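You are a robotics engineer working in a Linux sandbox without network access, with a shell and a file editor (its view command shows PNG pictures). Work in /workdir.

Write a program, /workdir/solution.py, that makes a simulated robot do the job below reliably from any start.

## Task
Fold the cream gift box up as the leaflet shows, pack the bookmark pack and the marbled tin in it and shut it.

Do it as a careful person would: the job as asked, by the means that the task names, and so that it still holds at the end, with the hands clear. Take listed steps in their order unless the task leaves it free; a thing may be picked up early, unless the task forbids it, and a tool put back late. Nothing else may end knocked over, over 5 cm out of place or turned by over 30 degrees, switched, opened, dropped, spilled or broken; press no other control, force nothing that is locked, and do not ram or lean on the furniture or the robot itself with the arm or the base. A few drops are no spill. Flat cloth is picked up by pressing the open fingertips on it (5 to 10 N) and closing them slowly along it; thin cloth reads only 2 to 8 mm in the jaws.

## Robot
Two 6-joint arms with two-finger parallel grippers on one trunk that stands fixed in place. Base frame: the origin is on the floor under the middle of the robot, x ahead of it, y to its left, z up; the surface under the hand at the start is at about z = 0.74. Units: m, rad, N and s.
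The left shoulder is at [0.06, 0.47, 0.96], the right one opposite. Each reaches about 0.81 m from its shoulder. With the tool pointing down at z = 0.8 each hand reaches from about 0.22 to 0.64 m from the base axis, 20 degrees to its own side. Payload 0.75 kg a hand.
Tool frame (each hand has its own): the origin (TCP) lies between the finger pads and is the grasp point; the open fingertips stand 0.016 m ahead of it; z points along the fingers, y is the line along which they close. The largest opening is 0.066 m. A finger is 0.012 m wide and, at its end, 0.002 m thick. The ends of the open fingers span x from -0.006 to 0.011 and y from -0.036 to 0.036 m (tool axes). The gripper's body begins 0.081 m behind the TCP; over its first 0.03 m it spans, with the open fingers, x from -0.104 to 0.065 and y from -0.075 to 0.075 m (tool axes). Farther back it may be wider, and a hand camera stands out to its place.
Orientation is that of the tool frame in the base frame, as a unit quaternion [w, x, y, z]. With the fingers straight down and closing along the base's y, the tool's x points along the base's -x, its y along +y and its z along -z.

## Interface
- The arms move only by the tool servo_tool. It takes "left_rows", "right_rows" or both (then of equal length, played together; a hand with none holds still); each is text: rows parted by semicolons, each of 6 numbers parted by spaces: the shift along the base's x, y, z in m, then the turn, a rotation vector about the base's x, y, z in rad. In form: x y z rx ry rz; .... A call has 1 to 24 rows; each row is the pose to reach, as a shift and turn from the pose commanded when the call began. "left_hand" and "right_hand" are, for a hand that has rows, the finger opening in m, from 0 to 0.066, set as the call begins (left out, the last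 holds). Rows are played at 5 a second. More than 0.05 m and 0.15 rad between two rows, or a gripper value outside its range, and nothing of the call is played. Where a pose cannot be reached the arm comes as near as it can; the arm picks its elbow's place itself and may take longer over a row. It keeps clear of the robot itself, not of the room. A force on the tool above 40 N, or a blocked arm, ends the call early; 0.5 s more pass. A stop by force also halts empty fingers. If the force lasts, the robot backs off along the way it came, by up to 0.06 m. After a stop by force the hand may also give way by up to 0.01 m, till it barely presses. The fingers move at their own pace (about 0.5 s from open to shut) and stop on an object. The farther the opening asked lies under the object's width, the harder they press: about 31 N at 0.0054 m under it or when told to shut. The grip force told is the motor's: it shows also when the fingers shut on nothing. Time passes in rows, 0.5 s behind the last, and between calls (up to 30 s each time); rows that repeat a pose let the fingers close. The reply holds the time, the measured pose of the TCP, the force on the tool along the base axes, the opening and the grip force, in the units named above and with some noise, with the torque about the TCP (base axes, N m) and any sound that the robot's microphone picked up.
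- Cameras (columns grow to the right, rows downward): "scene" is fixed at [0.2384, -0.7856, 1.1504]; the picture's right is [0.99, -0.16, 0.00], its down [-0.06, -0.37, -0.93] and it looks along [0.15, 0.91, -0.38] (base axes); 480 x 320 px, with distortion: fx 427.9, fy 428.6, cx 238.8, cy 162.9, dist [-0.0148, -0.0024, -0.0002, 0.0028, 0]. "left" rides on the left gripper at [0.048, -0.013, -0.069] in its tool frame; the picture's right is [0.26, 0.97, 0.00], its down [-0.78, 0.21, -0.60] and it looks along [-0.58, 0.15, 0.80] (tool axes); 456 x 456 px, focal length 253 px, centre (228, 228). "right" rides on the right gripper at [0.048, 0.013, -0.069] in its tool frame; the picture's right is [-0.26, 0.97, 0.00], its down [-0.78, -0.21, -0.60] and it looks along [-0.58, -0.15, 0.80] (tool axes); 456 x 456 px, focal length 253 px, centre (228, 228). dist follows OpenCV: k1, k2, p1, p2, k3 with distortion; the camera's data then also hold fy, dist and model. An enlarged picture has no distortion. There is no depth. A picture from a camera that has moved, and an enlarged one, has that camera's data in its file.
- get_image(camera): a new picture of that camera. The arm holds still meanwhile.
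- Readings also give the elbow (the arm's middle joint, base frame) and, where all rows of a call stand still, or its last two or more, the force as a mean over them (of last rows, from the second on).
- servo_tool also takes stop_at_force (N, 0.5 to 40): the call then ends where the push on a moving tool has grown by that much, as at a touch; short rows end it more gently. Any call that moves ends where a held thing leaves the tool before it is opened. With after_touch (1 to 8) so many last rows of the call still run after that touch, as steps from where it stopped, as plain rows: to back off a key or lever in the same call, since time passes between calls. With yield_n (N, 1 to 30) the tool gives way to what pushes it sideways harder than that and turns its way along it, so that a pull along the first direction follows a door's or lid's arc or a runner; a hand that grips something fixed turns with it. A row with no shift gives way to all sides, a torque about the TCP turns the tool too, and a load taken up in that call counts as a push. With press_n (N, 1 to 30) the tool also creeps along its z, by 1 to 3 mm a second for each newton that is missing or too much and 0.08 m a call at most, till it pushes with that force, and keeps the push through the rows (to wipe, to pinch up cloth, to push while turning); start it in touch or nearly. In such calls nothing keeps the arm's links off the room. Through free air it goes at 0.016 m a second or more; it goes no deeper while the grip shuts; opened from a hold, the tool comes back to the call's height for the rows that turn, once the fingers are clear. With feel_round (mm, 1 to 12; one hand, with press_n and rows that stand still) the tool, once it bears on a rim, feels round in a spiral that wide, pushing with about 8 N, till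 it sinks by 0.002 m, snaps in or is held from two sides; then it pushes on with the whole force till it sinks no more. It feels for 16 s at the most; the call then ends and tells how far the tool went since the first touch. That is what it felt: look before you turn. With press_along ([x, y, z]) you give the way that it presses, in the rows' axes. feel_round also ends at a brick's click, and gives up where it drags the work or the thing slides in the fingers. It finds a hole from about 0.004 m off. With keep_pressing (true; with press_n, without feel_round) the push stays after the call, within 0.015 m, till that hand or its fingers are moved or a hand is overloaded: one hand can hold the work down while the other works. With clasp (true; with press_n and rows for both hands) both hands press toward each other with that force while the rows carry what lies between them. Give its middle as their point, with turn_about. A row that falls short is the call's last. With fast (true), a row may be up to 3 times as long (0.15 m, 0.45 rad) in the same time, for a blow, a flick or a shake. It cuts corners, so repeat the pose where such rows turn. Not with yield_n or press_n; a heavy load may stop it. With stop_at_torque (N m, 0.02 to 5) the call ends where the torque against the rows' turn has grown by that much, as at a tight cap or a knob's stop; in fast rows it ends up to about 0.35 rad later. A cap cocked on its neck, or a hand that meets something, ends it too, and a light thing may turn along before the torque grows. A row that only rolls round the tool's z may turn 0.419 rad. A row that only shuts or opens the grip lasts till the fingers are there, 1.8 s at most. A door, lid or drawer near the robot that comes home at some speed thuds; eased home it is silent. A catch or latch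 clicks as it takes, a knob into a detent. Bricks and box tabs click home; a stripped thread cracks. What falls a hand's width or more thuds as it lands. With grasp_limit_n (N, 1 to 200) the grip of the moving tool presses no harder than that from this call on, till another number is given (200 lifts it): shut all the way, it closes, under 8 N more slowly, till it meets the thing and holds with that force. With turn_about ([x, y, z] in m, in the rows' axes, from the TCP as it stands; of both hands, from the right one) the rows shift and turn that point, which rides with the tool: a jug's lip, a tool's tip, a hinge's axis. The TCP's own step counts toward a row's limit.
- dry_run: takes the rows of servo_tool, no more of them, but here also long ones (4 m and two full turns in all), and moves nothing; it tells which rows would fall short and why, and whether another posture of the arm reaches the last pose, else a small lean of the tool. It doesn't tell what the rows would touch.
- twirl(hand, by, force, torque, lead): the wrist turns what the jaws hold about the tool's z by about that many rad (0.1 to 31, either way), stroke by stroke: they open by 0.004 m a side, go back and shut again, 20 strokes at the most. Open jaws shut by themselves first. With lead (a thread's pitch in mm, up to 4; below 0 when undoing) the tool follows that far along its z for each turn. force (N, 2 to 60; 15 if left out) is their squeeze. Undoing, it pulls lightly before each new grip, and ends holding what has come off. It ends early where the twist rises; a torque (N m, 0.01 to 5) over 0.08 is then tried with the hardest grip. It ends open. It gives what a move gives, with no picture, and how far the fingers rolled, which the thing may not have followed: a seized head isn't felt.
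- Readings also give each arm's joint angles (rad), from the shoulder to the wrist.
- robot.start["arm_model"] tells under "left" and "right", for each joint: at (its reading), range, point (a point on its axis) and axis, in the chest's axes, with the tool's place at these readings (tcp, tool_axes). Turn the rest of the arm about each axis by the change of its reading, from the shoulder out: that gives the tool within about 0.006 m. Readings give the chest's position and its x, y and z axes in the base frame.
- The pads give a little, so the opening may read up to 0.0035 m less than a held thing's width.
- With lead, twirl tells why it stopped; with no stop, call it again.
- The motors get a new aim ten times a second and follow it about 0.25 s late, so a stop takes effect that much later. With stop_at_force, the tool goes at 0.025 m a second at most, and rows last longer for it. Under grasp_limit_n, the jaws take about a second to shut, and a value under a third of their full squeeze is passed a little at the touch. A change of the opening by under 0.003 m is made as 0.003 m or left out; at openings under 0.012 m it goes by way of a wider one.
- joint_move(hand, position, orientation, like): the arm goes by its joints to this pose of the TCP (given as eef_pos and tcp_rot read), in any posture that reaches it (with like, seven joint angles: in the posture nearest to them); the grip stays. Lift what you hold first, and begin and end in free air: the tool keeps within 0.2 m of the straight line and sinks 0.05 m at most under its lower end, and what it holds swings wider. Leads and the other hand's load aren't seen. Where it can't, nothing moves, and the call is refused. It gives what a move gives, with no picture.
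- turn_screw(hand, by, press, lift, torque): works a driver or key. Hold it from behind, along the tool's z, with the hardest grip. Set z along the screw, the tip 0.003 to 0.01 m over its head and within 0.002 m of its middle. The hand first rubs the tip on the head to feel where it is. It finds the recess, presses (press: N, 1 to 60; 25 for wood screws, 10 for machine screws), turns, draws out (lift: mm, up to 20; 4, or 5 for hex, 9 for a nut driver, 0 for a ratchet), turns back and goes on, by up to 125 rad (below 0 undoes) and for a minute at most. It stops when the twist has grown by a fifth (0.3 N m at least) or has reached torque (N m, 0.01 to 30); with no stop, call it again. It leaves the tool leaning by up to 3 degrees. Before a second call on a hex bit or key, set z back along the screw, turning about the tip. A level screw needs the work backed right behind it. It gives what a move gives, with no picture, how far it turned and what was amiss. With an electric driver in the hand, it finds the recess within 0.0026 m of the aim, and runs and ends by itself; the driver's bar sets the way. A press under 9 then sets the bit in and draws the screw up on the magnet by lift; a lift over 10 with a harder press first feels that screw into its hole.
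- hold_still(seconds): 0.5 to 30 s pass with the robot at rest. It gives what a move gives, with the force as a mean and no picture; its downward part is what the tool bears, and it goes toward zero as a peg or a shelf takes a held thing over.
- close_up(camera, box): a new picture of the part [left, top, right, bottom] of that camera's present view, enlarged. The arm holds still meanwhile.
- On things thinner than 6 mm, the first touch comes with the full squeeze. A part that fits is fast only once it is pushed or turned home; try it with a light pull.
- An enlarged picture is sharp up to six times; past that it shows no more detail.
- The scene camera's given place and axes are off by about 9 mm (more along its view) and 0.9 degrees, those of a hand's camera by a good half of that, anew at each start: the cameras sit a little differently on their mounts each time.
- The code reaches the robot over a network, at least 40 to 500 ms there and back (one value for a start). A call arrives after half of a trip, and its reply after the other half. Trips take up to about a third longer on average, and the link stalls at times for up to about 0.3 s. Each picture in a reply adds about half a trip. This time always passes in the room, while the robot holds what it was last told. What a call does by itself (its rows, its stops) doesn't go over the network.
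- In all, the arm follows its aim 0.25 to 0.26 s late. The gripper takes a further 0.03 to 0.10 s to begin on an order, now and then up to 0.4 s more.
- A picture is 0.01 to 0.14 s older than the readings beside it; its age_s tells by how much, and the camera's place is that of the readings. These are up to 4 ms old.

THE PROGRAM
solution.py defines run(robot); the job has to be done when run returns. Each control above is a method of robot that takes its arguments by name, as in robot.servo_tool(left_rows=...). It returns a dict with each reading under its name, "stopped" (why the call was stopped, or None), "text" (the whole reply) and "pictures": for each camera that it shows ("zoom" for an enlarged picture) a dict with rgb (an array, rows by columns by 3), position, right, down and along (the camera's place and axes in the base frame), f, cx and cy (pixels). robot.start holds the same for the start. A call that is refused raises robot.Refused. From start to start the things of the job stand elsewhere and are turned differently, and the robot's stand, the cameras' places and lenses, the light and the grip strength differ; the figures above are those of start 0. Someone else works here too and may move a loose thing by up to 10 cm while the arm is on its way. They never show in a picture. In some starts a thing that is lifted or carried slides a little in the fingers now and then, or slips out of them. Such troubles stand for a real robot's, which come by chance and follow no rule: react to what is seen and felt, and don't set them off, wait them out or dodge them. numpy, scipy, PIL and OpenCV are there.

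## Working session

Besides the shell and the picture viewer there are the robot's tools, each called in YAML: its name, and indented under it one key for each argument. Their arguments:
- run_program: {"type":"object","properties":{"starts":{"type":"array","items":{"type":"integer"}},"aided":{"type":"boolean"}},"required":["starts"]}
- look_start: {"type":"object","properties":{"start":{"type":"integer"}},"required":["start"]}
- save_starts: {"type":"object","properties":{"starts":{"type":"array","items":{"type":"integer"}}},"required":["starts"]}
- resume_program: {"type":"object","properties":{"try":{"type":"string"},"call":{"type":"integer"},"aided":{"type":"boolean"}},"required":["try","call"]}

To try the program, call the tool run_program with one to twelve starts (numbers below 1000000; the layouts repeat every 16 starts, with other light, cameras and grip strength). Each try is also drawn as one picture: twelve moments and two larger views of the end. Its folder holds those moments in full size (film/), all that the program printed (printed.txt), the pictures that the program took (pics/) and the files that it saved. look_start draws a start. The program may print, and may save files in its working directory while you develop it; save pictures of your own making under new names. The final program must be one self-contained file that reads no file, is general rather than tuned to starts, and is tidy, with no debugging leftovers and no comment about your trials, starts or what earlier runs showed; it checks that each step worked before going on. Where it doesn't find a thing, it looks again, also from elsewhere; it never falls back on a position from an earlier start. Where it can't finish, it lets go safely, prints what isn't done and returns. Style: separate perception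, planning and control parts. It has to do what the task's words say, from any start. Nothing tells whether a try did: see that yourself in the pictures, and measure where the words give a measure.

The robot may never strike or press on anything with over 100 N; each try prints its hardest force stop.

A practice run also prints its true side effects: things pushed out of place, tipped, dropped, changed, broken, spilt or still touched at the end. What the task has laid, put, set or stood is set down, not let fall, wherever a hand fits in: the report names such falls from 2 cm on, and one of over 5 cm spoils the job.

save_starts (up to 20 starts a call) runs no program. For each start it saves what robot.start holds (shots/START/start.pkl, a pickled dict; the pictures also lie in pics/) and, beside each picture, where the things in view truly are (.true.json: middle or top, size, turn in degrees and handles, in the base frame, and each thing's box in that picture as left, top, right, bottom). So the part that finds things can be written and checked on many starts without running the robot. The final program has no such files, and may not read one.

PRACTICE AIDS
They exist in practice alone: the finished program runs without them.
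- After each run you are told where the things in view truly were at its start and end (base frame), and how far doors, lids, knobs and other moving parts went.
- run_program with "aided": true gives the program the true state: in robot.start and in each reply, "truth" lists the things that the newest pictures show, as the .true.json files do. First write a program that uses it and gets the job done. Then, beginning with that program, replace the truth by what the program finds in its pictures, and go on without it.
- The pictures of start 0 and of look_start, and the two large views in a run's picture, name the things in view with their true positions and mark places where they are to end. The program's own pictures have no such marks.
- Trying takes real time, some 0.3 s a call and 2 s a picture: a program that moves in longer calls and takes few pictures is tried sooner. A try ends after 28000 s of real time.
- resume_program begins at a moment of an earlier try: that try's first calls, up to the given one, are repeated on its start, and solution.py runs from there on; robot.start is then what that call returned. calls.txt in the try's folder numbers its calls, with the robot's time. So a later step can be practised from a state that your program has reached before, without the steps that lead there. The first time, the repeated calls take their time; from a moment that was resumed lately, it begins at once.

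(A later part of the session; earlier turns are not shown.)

resume_program:
  try: "053_start12"
  call: 280
  aided: true

```text
start 12: the program ran to its end; ended at 463 s after 7 calls; force stops 0; side effects: keepsake lid is still touched; keepsake flap is still touched; picture: runs/054_start12/film.png
truly, at the start (base frame, m): cream gift box middle [0.387, 0.029, 0.741], turned 2.0 degrees; bookmark pack middle [0.295, -0.261, 0.749], turned -161.0 degrees; cream gift box inside top [0.387, 0.031, 0.743], turned 2.0 degrees; marbled tin middle [0.39, -0.251, 0.75], turned 44.0 degrees; cream gift box back wall middle [0.384, 0.119, 0.741], turned to -0.0 degrees (shut 90.0, open 0.0); cream gift box left back ear middle [0.269, 0.115, 0.741], turned to 0.0 degrees (shut 90.0, open 0.0); cream gift box left side middle [0.272, 0.026, 0.741], turned to 0.0 degrees (shut 90.0, open 0.0); cream gift box lid middle [0.382, 0.204, 0.741], turned to -0.0 degrees (shut 90.0, open 0.0); cream gift box left lid wing middle [0.277, 0.204, 0.741], turned to 0.0 degrees (shut 90.0, open 0.0); cream gift box front wall middle [0.389, -0.061, 0.741], turned to -0.0 degrees (shut 90.0, open 0.0); cream gift box right back ear middle [0.499, 0.122, 0.741], turned to 0.0 degrees (shut 90.0, open 0.0); cream gift box left front ear middle [0.274, -0.067, 0.741], turned to -0.0 degrees (shut 90.0, open 0.0); cream gift box right side middle [0.502, 0.032, 0.741], turned to 0.0 degrees (shut 90.0, open 0.0); cream gift box inner wall middle [0.391, -0.115, 0.741], turned to 0.0 degrees (shut 90.0, open 0.0); cream gift box wall top middle [0.39, -0.088, 0.741], turned to -0.0 degrees (shut 90.0, open 0.0); cream gift box right lid wing middle [0.486, 0.21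, 0.741], turned to 0.0 degrees (shut 90.0, open 0.0)
truly, at the end (base frame, m): cream gift box middle [0.412, 0.004, 0.741], turned -7.0 degrees; bookmark pack middle [0.295, -0.261, 0.749], turned -161.0 degrees; marbled tin middle [0.39, -0.251, 0.75], turned 44.0 degrees; cream gift box lid flap middle [0.407, -0.038, 0.822], turned to 122.8 degrees (shut 90.0, open 0.0); cream gift box wall top middle [0.404, -0.059, 0.789], turned to 87.7 degrees (shut 90.0, open 0.0); cream gift box back wall middle [0.42, 0.07, 0.765], turned to 90.1 degrees (shut 90.0, open 0.0); cream gift box inner wall middle [0.404, -0.055, 0.766], turned to 91.4 degrees (shut 90.0, open 0.0); cream gift box front wall middle [0.404, -0.062, 0.765], turned to 89.4 degrees (shut 90.0, open 0.0); cream gift box lid middle [0.413, 0.015, 0.815], turned to 64.5 degrees (shut 90.0, open 0.0); cream gift box left front ear middle [0.342, -0.051, 0.765], turned to 89.6 degrees (shut 90.0, open 0.0); cream gift box right lid wing middle [0.497, -0.006, 0.8], turned to 94.4 degrees (shut 90.0, open 0.0); cream gift box left lid wing middle [0.325, 0.015, 0.8], turned to 89.7 degrees (shut 90.0, open 0.0); cream gift box right side middle [0.503, -0.007, 0.765], turned to 89.1 degrees (shut 90.0, open 0.0); cream gift box left side middle [0.321, 0.015, 0.765], turned to 89.1 degrees (shut 90.0, open 0.0); leaflet middle [0.758, 0.05, 0.873], turned -86.0 degrees
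truly, parts that move: cream gift box back wall turns from 90 (shut) to 0 (open) degrees: -0 at the start, -0.4 to 90.5 on the way, 90.1 at the end; cream gift box left back ear turns from 90 (shut) to 0 (open) degrees: 0 at the start, 0 to 159.1 on the way, 90.3 at the end; cream gift box left side turns from 90 (shut) to 0 (open) degrees: 0 at the start, 0 to 89.1 on the way, 89.1 at the end; cream gift box lid turns from 90 (shut) to 0 (open) degrees: -0 at the start, -0.4 to 64.5 on the way, 64.5 at the end; cream gift box left lid wing turns from 90 (shut) to 0 (open) degrees: 0 at the start, 0 to 161.6 on the way, 89.7 at the end; cream gift box front wall turns from 90 (shut) to 0 (open) degrees: -0 at the start, -0 to 90.5 on the way, 89.4 at the end; cream gift box right back ear turns from 90 (shut) to 0 (open) degrees: 0 at the start, 0 to 157.2 on the way, 90.2 at the end; cream gift box left front ear turns from 90 (shut) to 0 (open) degrees: -0 at the start, -0 to 89.6 on the way, 89.6 at the end
282 R over [  5.7 -80.4 106.7] [  5.7 -80.4 106.7] w0.0 F23 bw=88 fw=89 iw=91 lbe=90 lfe=90? llw=90 ls=89 l=55 flap=59 rbe=90 rfe=90? rlw=94 rs=89 wt=88 | d [  1.  -15.2] -1.3 t0
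282 L [ 0.2 69.8 39.3] [ 0.6 17.6 76.4] w64.0 F1  | d [  1.  -15.2] -1.3 t0
283 f77 [-4.4  3.9  1.9] [  4.4 -66.8  83.8] [  4.4 -66.8  83.8] w0.0 F22 l=57 flap=90 | d [  1.1 -14.8] -1.7 t0
283 L [ 0.4 70.  39.1] [ 0.5 18.1 75.8] w63.6 F0  | d [  1.1 -14.8] -1.7 t0
284 f104 [-4.5  2.1  0.9] [  4.5 -54.4  77.8] [  4.5 -54.4  77.8] w0.0 F23 flap=110 | d [  0.7 -15. ] -1.8 t0
284 L [ 0.5 70.1 39. ] [ 0.5 17.8 76. ] w64.0 F1  | d [  0.7 -15. ] -1.8 t0
286 l75 [ 0.9 -1.5 -2.6] [ -0.9 -53.5  55.8] [ -0.9 -53.5  55.8] w0.0 F23 bw=90 l=64 flap=123 | d [ -2.7 -14.6] -3.3 t0
286 L [-2.1 63.4 31.5] [-2.7 11.3 68.7] w64.0 F1  | d [ -2.7 -14.6] -3.3 t0
calls 287
```

```bash
cd /workdir && ls && wc -l dev/*.py
```

```text
__pycache__
dev
pics
runs
shots
solution.py
start0
tmp
tools
   60 dev/base0.py
  180 dev/ctl1.py
   14 dev/e1.py
   16 dev/e10.py
   22 dev/e11.py
   23 dev/e12.py
   10 dev/e13.py
   25 dev/e14.py
   23 dev/e15.py
   23 dev/e15_lock.py
   20 dev/e16.py
   10 dev/e17.py
   18 dev/e18.py
   30 dev/e19.py
   15 dev/e2.py
   23 dev/e20.py
   30 dev/e21.py
   29 dev/e22.py
   29 dev/e23.py
   23 dev/e24.py
   38 dev/e25.py
   17 dev/e26.py
   19 dev/e3.py
   41 dev/e4.py
   23 dev/e5.py
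   20 dev/e6.py
   15 dev/e7.py
   23 dev/e8.py
   19 dev/e9.py
   73 dev/fit0.py
   31 dev/kin0.py
   21 dev/kin1.py
  375 dev/prim.py
   34 dev/v.py
 1372 total
```

```bash
cd /workdir && cat dev/ctl1.py
```

```text
import numpy as np, pickle, cv2
from scipy.spatial.transform import Rotation as Rot
np.set_printoptions(precision=4, suppress=True, linewidth=200)
def rv(v): return Rot.from_rotvec(np.asarray(v,float)).as_matrix()
def logR(R): return Rot.from_matrix(R).as_rotvec()
def qmat(q): return Rot.from_quat([q[1],q[2],q[3],q[0]]).as_matrix()
def Rz(a): c,s=np.cos(a),np.sin(a); return np.array([[c,-s,0],[s,c,0],[0,0,1.]])
def Ry(a): c,s=np.cos(a),np.sin(a); return np.array([[c,0,s],[0,1.,0],[-s,0,c]])
def Rx(a): c,s=np.cos(a),np.sin(a); return np.array([[1.,0,0],[0,c,-s],[0,s,c]])
D=np.pi/180
DOWN=np.diag([-1.,1,-1])
SH={'left':np.array([0.06,0.47,0.96]),'right':np.array([0.06,-0.47,0.96])}
def tool(az,tilt,roll=0): return Rz(az)@Ry(-tilt)@DOWN@Rz(roll)
SIDE={'left':1,'right':-1}
L1=np.hypot(0.3,0.05955); A1=np.arctan2(0.05955,0.3); L2=0.3; L3=0.1998
def fk(h,q,full=False):
    "q: yaw (ccw), shoulder, elbow, forearm roll, wrist pitch, tool roll (all right-handed)"
    R1=Rz(q[0]); R2=R1@Ry(q[1]); R3=R2@Ry(q[2]); R4=R3@Rz(q[3]); R5=R4@Ry(q[4]); R6=R5@Rz(q[5])
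    s=SH[h]; e=s+R2@[0.05955,0,0.3]; w=e+R3[:,2]*L2; p=w+R5[:,2]*L3
    if full: return p,R6,np.array([R1[:,2],R2[:,1],R3[:,1],R4[:,2],R5[:,1],R6[:,2]]),np.array([s,s,e,w,w,w])
    return p,R6
def ik(h,p,R,ref=None):
    w=p-L3*R[:,2]-SH[h]; q0=np.arctan2(w[1],w[0]); r=np.hypot(w[0],w[1]); d=np.linalg.norm(w)
    c=np.clip((d*d-L1*L1-L2*L2)/(2*L1*L2),-1,1); b=np.arccos(c)
    q1=np.arctan2(r,w[2])-np.arctan2(L2*np.sin(b),L1+L2*c)-A1; q2=b+A1
    M=(Rz(q0)@Ry(q1+q2)).T@R
    q4=np.arccos(np.clip(M[2,2],-1,1)); q3=np.arctan2(M[1,2],M[0,2]); q5=np.arctan2(M[2,1],-M[2,0])
    return np.array([q0,q1,q2,q3,q4,q5])
def jac(h,q):
    p,R,ax,pt=fk(h,q,True)
    return np.vstack([np.cross(ax,p-pt).T,ax.T])
def qread(h,r):
    q=np.array(r[h+'_joint angles'])[[0,1,3,4,5,6]]
    return q*[-SIDE[h],1,1,-SIDE[h],1,-SIDE[h]]
def grav(h,q):
    p,R,ax,pt=fk(h,q,True)
    M=[(0.8,(pt[1]+pt[2])/2,1),(0.7,(pt[2]+pt[3])/2,2),(0.75,p-R@[0.01,0,0.115],5)]
    return np.array([sum(m*9.81*np.cross(c-pt[j],[0,0,-1])@ax[j] for m,c,k in M if j<=k) for j in range(6)])
TIP=np.array([0.0025,0,0.016])
def tip(p,R,y=0,x=0,F=(0,0,0)):
    "TCP pose that puts the fingertip point (offset y along the closing axis) at p; F is the force on that point"
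    r=R@(TIP+[x,y,0]); return np.asarray(p,float)-r,R,np.r_[F,np.cross(r,F)]
KP=np.array([70,290,250,35,130,8.])
def full(g): return tuple(g) if len(g)==3 else (g[0],g[1],np.zeros(6))
class Arm:
    def __init__(s,h,start):
        s.h=h; s.dq=np.zeros(6); s.dz=0.
        s.cmd=(np.array(start[h+'_eef_pos'])+[0,0,0.008],DOWN.copy())
        s.th=np.r_[np.zeros(6),0,-1.5,-3,-10,-20,-2,2.5,15,8,6,6,4]*1e-3
        s.P=np.diag((np.r_[1.5,1.5,3,1,1,1,0.01,1.5,3,10,15,3,1,4,3,3,3,3]*1e-3)**2)
        s.read(start); s.sg=np.zeros(6); s.qd=s.q.copy(); s.goal=s.pose()
    def read(s,r):
        s.q=ik(s.h,np.array(r[s.h+'_eef_pos']),qmat(r[s.h+'_tcp_rot'])); s.F=np.array(r[s.h+'_ft_force']); s.w=r[s.h+'_width']
    def pose(s):
        p,R=fk(s.h,s.q+s.dq); return p+[0,0,s.dz],R
    def tip(s,y=0):
        p,R=s.pose(); return p+R@(TIP+[0,y,0])
    def X(s,q,sg):
        J=jac(s.h,q); Ji=J.T@np.linalg.inv(J@J.T+1e-6*np.eye(6))
        return np.c_[Ji[:,:3],Ji[:,3:]@fk(s.h,q)[1],np.diag(grav(s.h,q)),np.diag(sg)]
    def command(s,p,R,wr=np.zeros(6)):
        qd=ik(s.h,p-[0,0,s.dz],R)-s.dq; d=qd-s.qd
        s.run=np.where(d*s.run>=0,s.run+d,d)
        sg=np.where(abs(s.run)>0.0015,np.sign(s.run),s.sg); s.qd=qd
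        if wr[2]>3 and getattr(s,'firm',False): sg[1:3]=s.sg[1:3]
        s.sg=sg
        return fk(s.h,qd+s.X(qd,s.sg)@s.th-jac(s.h,qd).T@wr/KP)
    def anchor(s):
        s.cmd=fk(s.h,s.q+s.X(s.q,np.zeros(6))@s.th); s.goal=s.pose(); s.qd=s.q; s.P[:6,:6]+=np.diag([.002]*3+[.005]*3)**2
    def learn(s,q0):
        qc=ik(s.h,*s.cmd); X=s.X(s.q,s.sg); e=qc-s.q
        for j in range(6):
            if abs(s.run[j])>0.012 and (s.q[j]-q0[j])*s.sg[j]>0.008:
                x=X[j]; k=s.P@x/(x@s.P@x+(np.array([1.5,2,3,4,4,4])[j]*1e-3)**2); s.th=s.th+k*(e[j]-x@s.th); s.P=s.P-np.outer(k,x@s.P)
class Bot:
    def __init__(s,robot):
        s.r=robot; s.last=robot.start; s.log=[]; s.a={h:Arm(h,robot.start) for h in SH}; s.n=0; s.T={}
        for a in s.a.values(): a.run=np.zeros(6)
        s.note(robot.start)
    def note(s,r):
        for t in r.get('truth',[]): s.T[t['name'].replace('cream gift box','').strip() or 'box']=t
    def call(s,name,**k):
        r=getattr(s.r,name)(**k); s.n+=1
        if 'left_eef_pos' in r:
            s.last=r
            for a in s.a.values(): a.read(r)
        s.note(r); s.fresh=[t['name'].replace('cream gift box','').strip() or 'box' for t in r.get('truth',[])]
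        s.log.append((name,k,dict(r),{h:a.pose() for h,a in s.a.items()}))
        return r
    def save(s): pickle.dump((dict(s.r.start),s.log),open('log.pkl','wb'))
    def move(s,step=0.035,astep=0.12,hands={},hold=0,free=False,fix=0,**k):
        goals={h:k.pop(h) for h in SH if h in k}
        goals={h:[full(x) for x in (g if isinstance(g,list) else [g])] for h,g in goals.items()}
        n=max(len(g) for g in goals.values())
        path={h:[] for h in goals}; cur={h:full(s.a[h].goal) for h in goals}; q0={h:s.a[h].q for h in goals}
        def between(a,b,m):
            w=logR(b[1]@a[1].T); return [(a[0]+(b[0]-a[0])*j/m,rv(w*j/m)@a[1])+tuple(x+(y-x)*j/m for x,y in zip(a[2:],b[2:])) for j in range(1,m+1)]
        def count(a,b,st,ast): return max(int(np.ceil(np.linalg.norm(b[0]-a[0])/st)),int(np.ceil(np.linalg.norm(logR(b[1]@a[1].T))/ast)),1)
        last={h:s.a[h].cmd for h in goals}
        for i in range(n):
            nx={h:g[min(i,len(g)-1)] for h,g in goals.items()}
            m=max(count(cur[h],nx[h],step,astep) for h in goals)
            seg={h:between(cur[h],nx[h],m) for h in goals}
            for j in range(m):
                c={h:s.a[h].command(*seg[h][j]) for h in goals}
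                mm=max(count(last[h],c[h],*((.148,.44) if k.get('fast') else (0.049,0.148))) for h in goals)
                for h in goals: path[h]+=between(last[h],c[h],mm)
                last=c
            cur=nx
        for h in goals: path[h]+= [path[h][-1]]*hold; s.a[h].goal=cur[h]
        N=len(next(iter(path.values())))
        for a in range(0,N,24):
            kw=dict(k)
            for h in goals:
                p0,R0=s.a[h].cmd
                kw[h+'_rows']=';'.join(' '.join('%.5f'%v for v in np.r_[p-p0,logR(R@R0.T)]) for p,R in path[h][a:a+24])
                if h in hands: kw[h+'_hand']=hands[h]
                s.a[h].cmd=path[h][a:a+24][-1]
            r=s.call('servo_tool',**kw)
            short=[l for l in r['text'].split('\n') if 'out of reach' in l]
            if r['stopped'] or short:
                print('STOP',r['stopped'],short)
                for h in SH:
                    if r['stopped'] or any(l.startswith(h) for l in short): s.a[h].anchor()
                return r
        if free:
            for h in goals: s.a[h].learn(q0[h])
        for _ in range(fix):
            for h in goals:
                A=s.a[h]; A.run=np.zeros(6); A.qd=A.q.copy()
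            s.move(**{h:cur[h] for h in goals})
        return r
    def err(s,h):
        p,R=s.a[h].pose(); g=s.a[h].goal; return np.round((p+R@TIP-g[0]-g[1]@TIP)*1000,1),np.round(logR(R@g[1].T)/D,1)
    def angles(s):
        T=s.T
        return ' '.join('%s=%g%s'%(''.join(w[0] for w in n.split()) if n!='lid flap' else 'flap',t['now'],'' if n in s.fresh else '?') for n,t in sorted(T.items()) if 'now' in t and abs(t['now'])>0.5)+(' box %s %s tilt %s'%(T['box']['centre'],T['box']['yaw'],T['box']['tilt']) if 'box' in T else '')
from PIL import Image
def box_frame(b):
    T=b.T; c=np.array(T['box']['centre']); c[2]=0.74
    loc={'left side':(-91.5,0),'right side':(91.5,0),'front wall':(0,-66.6),'back wall':(0,66.6),'box':(0,0)}
    if abs(T['back wall']['now'])<3: loc['lid']=(0,113.6)
    if abs(T['back wall']['now'])<3 and abs(T['lid']['now'])<3: loc.update({'lid flap':(0,236.5),'left lid wing':(-87,175.3),'right lid wing':(87,175.3)})
    if abs(T['front wall']['now'])<3: loc.update({'wall top':(0,-113.7)})
    ns=[n for n in loc if n in b.fresh]
    A=np.array([loc[n] for n in ns])/1000; B=np.array([T[n].get('pivot',T[n]['centre'])[:2] for n in ns])
    a=A-A.mean(0);bb=B-B.mean(0); y=np.arctan2((a[:,0]*bb[:,1]-a[:,1]*bb[:,0]).sum(),(a*bb).sum()) if len(ns)>2 else T['box']['yaw']*D
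    Y=Rz(y); c[:2]=B.mean(0)-Y[:2,:2]@A.mean(0)
    return c,Y
def shot(b,cam,P,size,name,cal=None):
    "upright enlarged view of world point P, size = half width in m"
    if cam=='scene':
        c=b.r.start['pictures']['scene'] if 'scene' in b.r.start.get('pictures',{}) else b.scene
        t=np.array(c['position']); Rc=np.stack([c['right'],c['down'],c['along']],1); f,cx,cy=c['f'],c['cx'],c['cy']; asp=1.5; Wd,H=480,320
    else:
        p,R=b.a[cam].pose(); sg=SIDE[cam]; t=p+R@[0.048,-0.013*sg,-0.069]
        Rc=R@np.array([[.26*sg,.97,0],[-.78,.21*sg,-.6],[-.58,.15*sg,.8]]).T; f,cx,cy=252.7,228,228; asp=1; Wd=H=456
    d=(P-t)@Rc; u,v=cx+f*d[0]/d[2],cy+f*d[1]/d[2]; w=min(size/d[2]*f,H/2-1)
    u=np.clip(u,w*asp,Wd-w*asp); v=np.clip(v,w,H-w)
    r=b.call('close_up',camera=cam,box=[float(u-w*asp),float(v-w),float(u+w*asp),float(v+w)]); c=r['pictures']['zoom']
    t=np.array(c['position']); z=(P-t); dist=np.linalg.norm(z); z/=dist; x=np.cross(z,[0,0,1]); x/=np.linalg.norm(x); y=np.cross(z,x)
    X,Yy=np.meshgrid(np.linspace(-1,1,400)*size/dist,np.linspace(-1,1,400)*size/dist); Dv=z+X[...,None]*x+Yy[...,None]*y
    den=Dv@c['along']; im=cv2.remap((255*(c['rgb']/255.)**0.7).astype(np.uint8),(c['cx']+c['f']*(Dv@c['right'])/den).astype('f4'),(c['cy']+c['f']*(Dv@c['down'])/den).astype('f4'),cv2.INTER_LINEAR)
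    cv2.putText(im,name,(3,395),0,0.45,(255,255,0),1); b.shots=getattr(b,'shots',[])+[im]
    n=len(b.shots); cols=min(n,4); M=np.zeros((400*((n+cols-1)//cols),400*cols,3),np.uint8)
    for i,m in enumerate(b.shots): M[400*(i//cols):400*(i//cols)+400,400*(i%cols):400*(i%cols)+400]=m
    Image.fromarray(M).save('shots.png')
import copy
_call=Bot.call
def call2(s,name,**k):
    r=_call(s,name,**k); s.states=getattr(s,'states',{}); s.states[s.n]=copy.deepcopy(({h:a.__dict__ for h,a in s.a.items()},s.T,s.fresh)); return r
Bot.call=call2
def save2(s): pickle.dump((dict(s.r.start),s.log),open('log.pkl','wb')); pickle.dump(getattr(s,'states',{}),open('states.pkl','wb')); print('calls',s.n)
Bot.save=save2
def restore(robot,run,n):
    b=Bot(robot); st=pickle.load(open('/workdir/runs/%s/states.pkl'%run,'rb'))
    d,b.T,b.fresh=st[n]; b.n=n; b.states={k:v for k,v in st.items() if k<=n}
    for h in d: b.a[h].__dict__.update(d[h]); b.a[h].read(robot.start)
    b.scene=pickle.load(open('/workdir/shots/%d/start.pkl'%int(run.split('start')[1].split('_')[0]),'rb'))['pictures']['scene']
    return b
```

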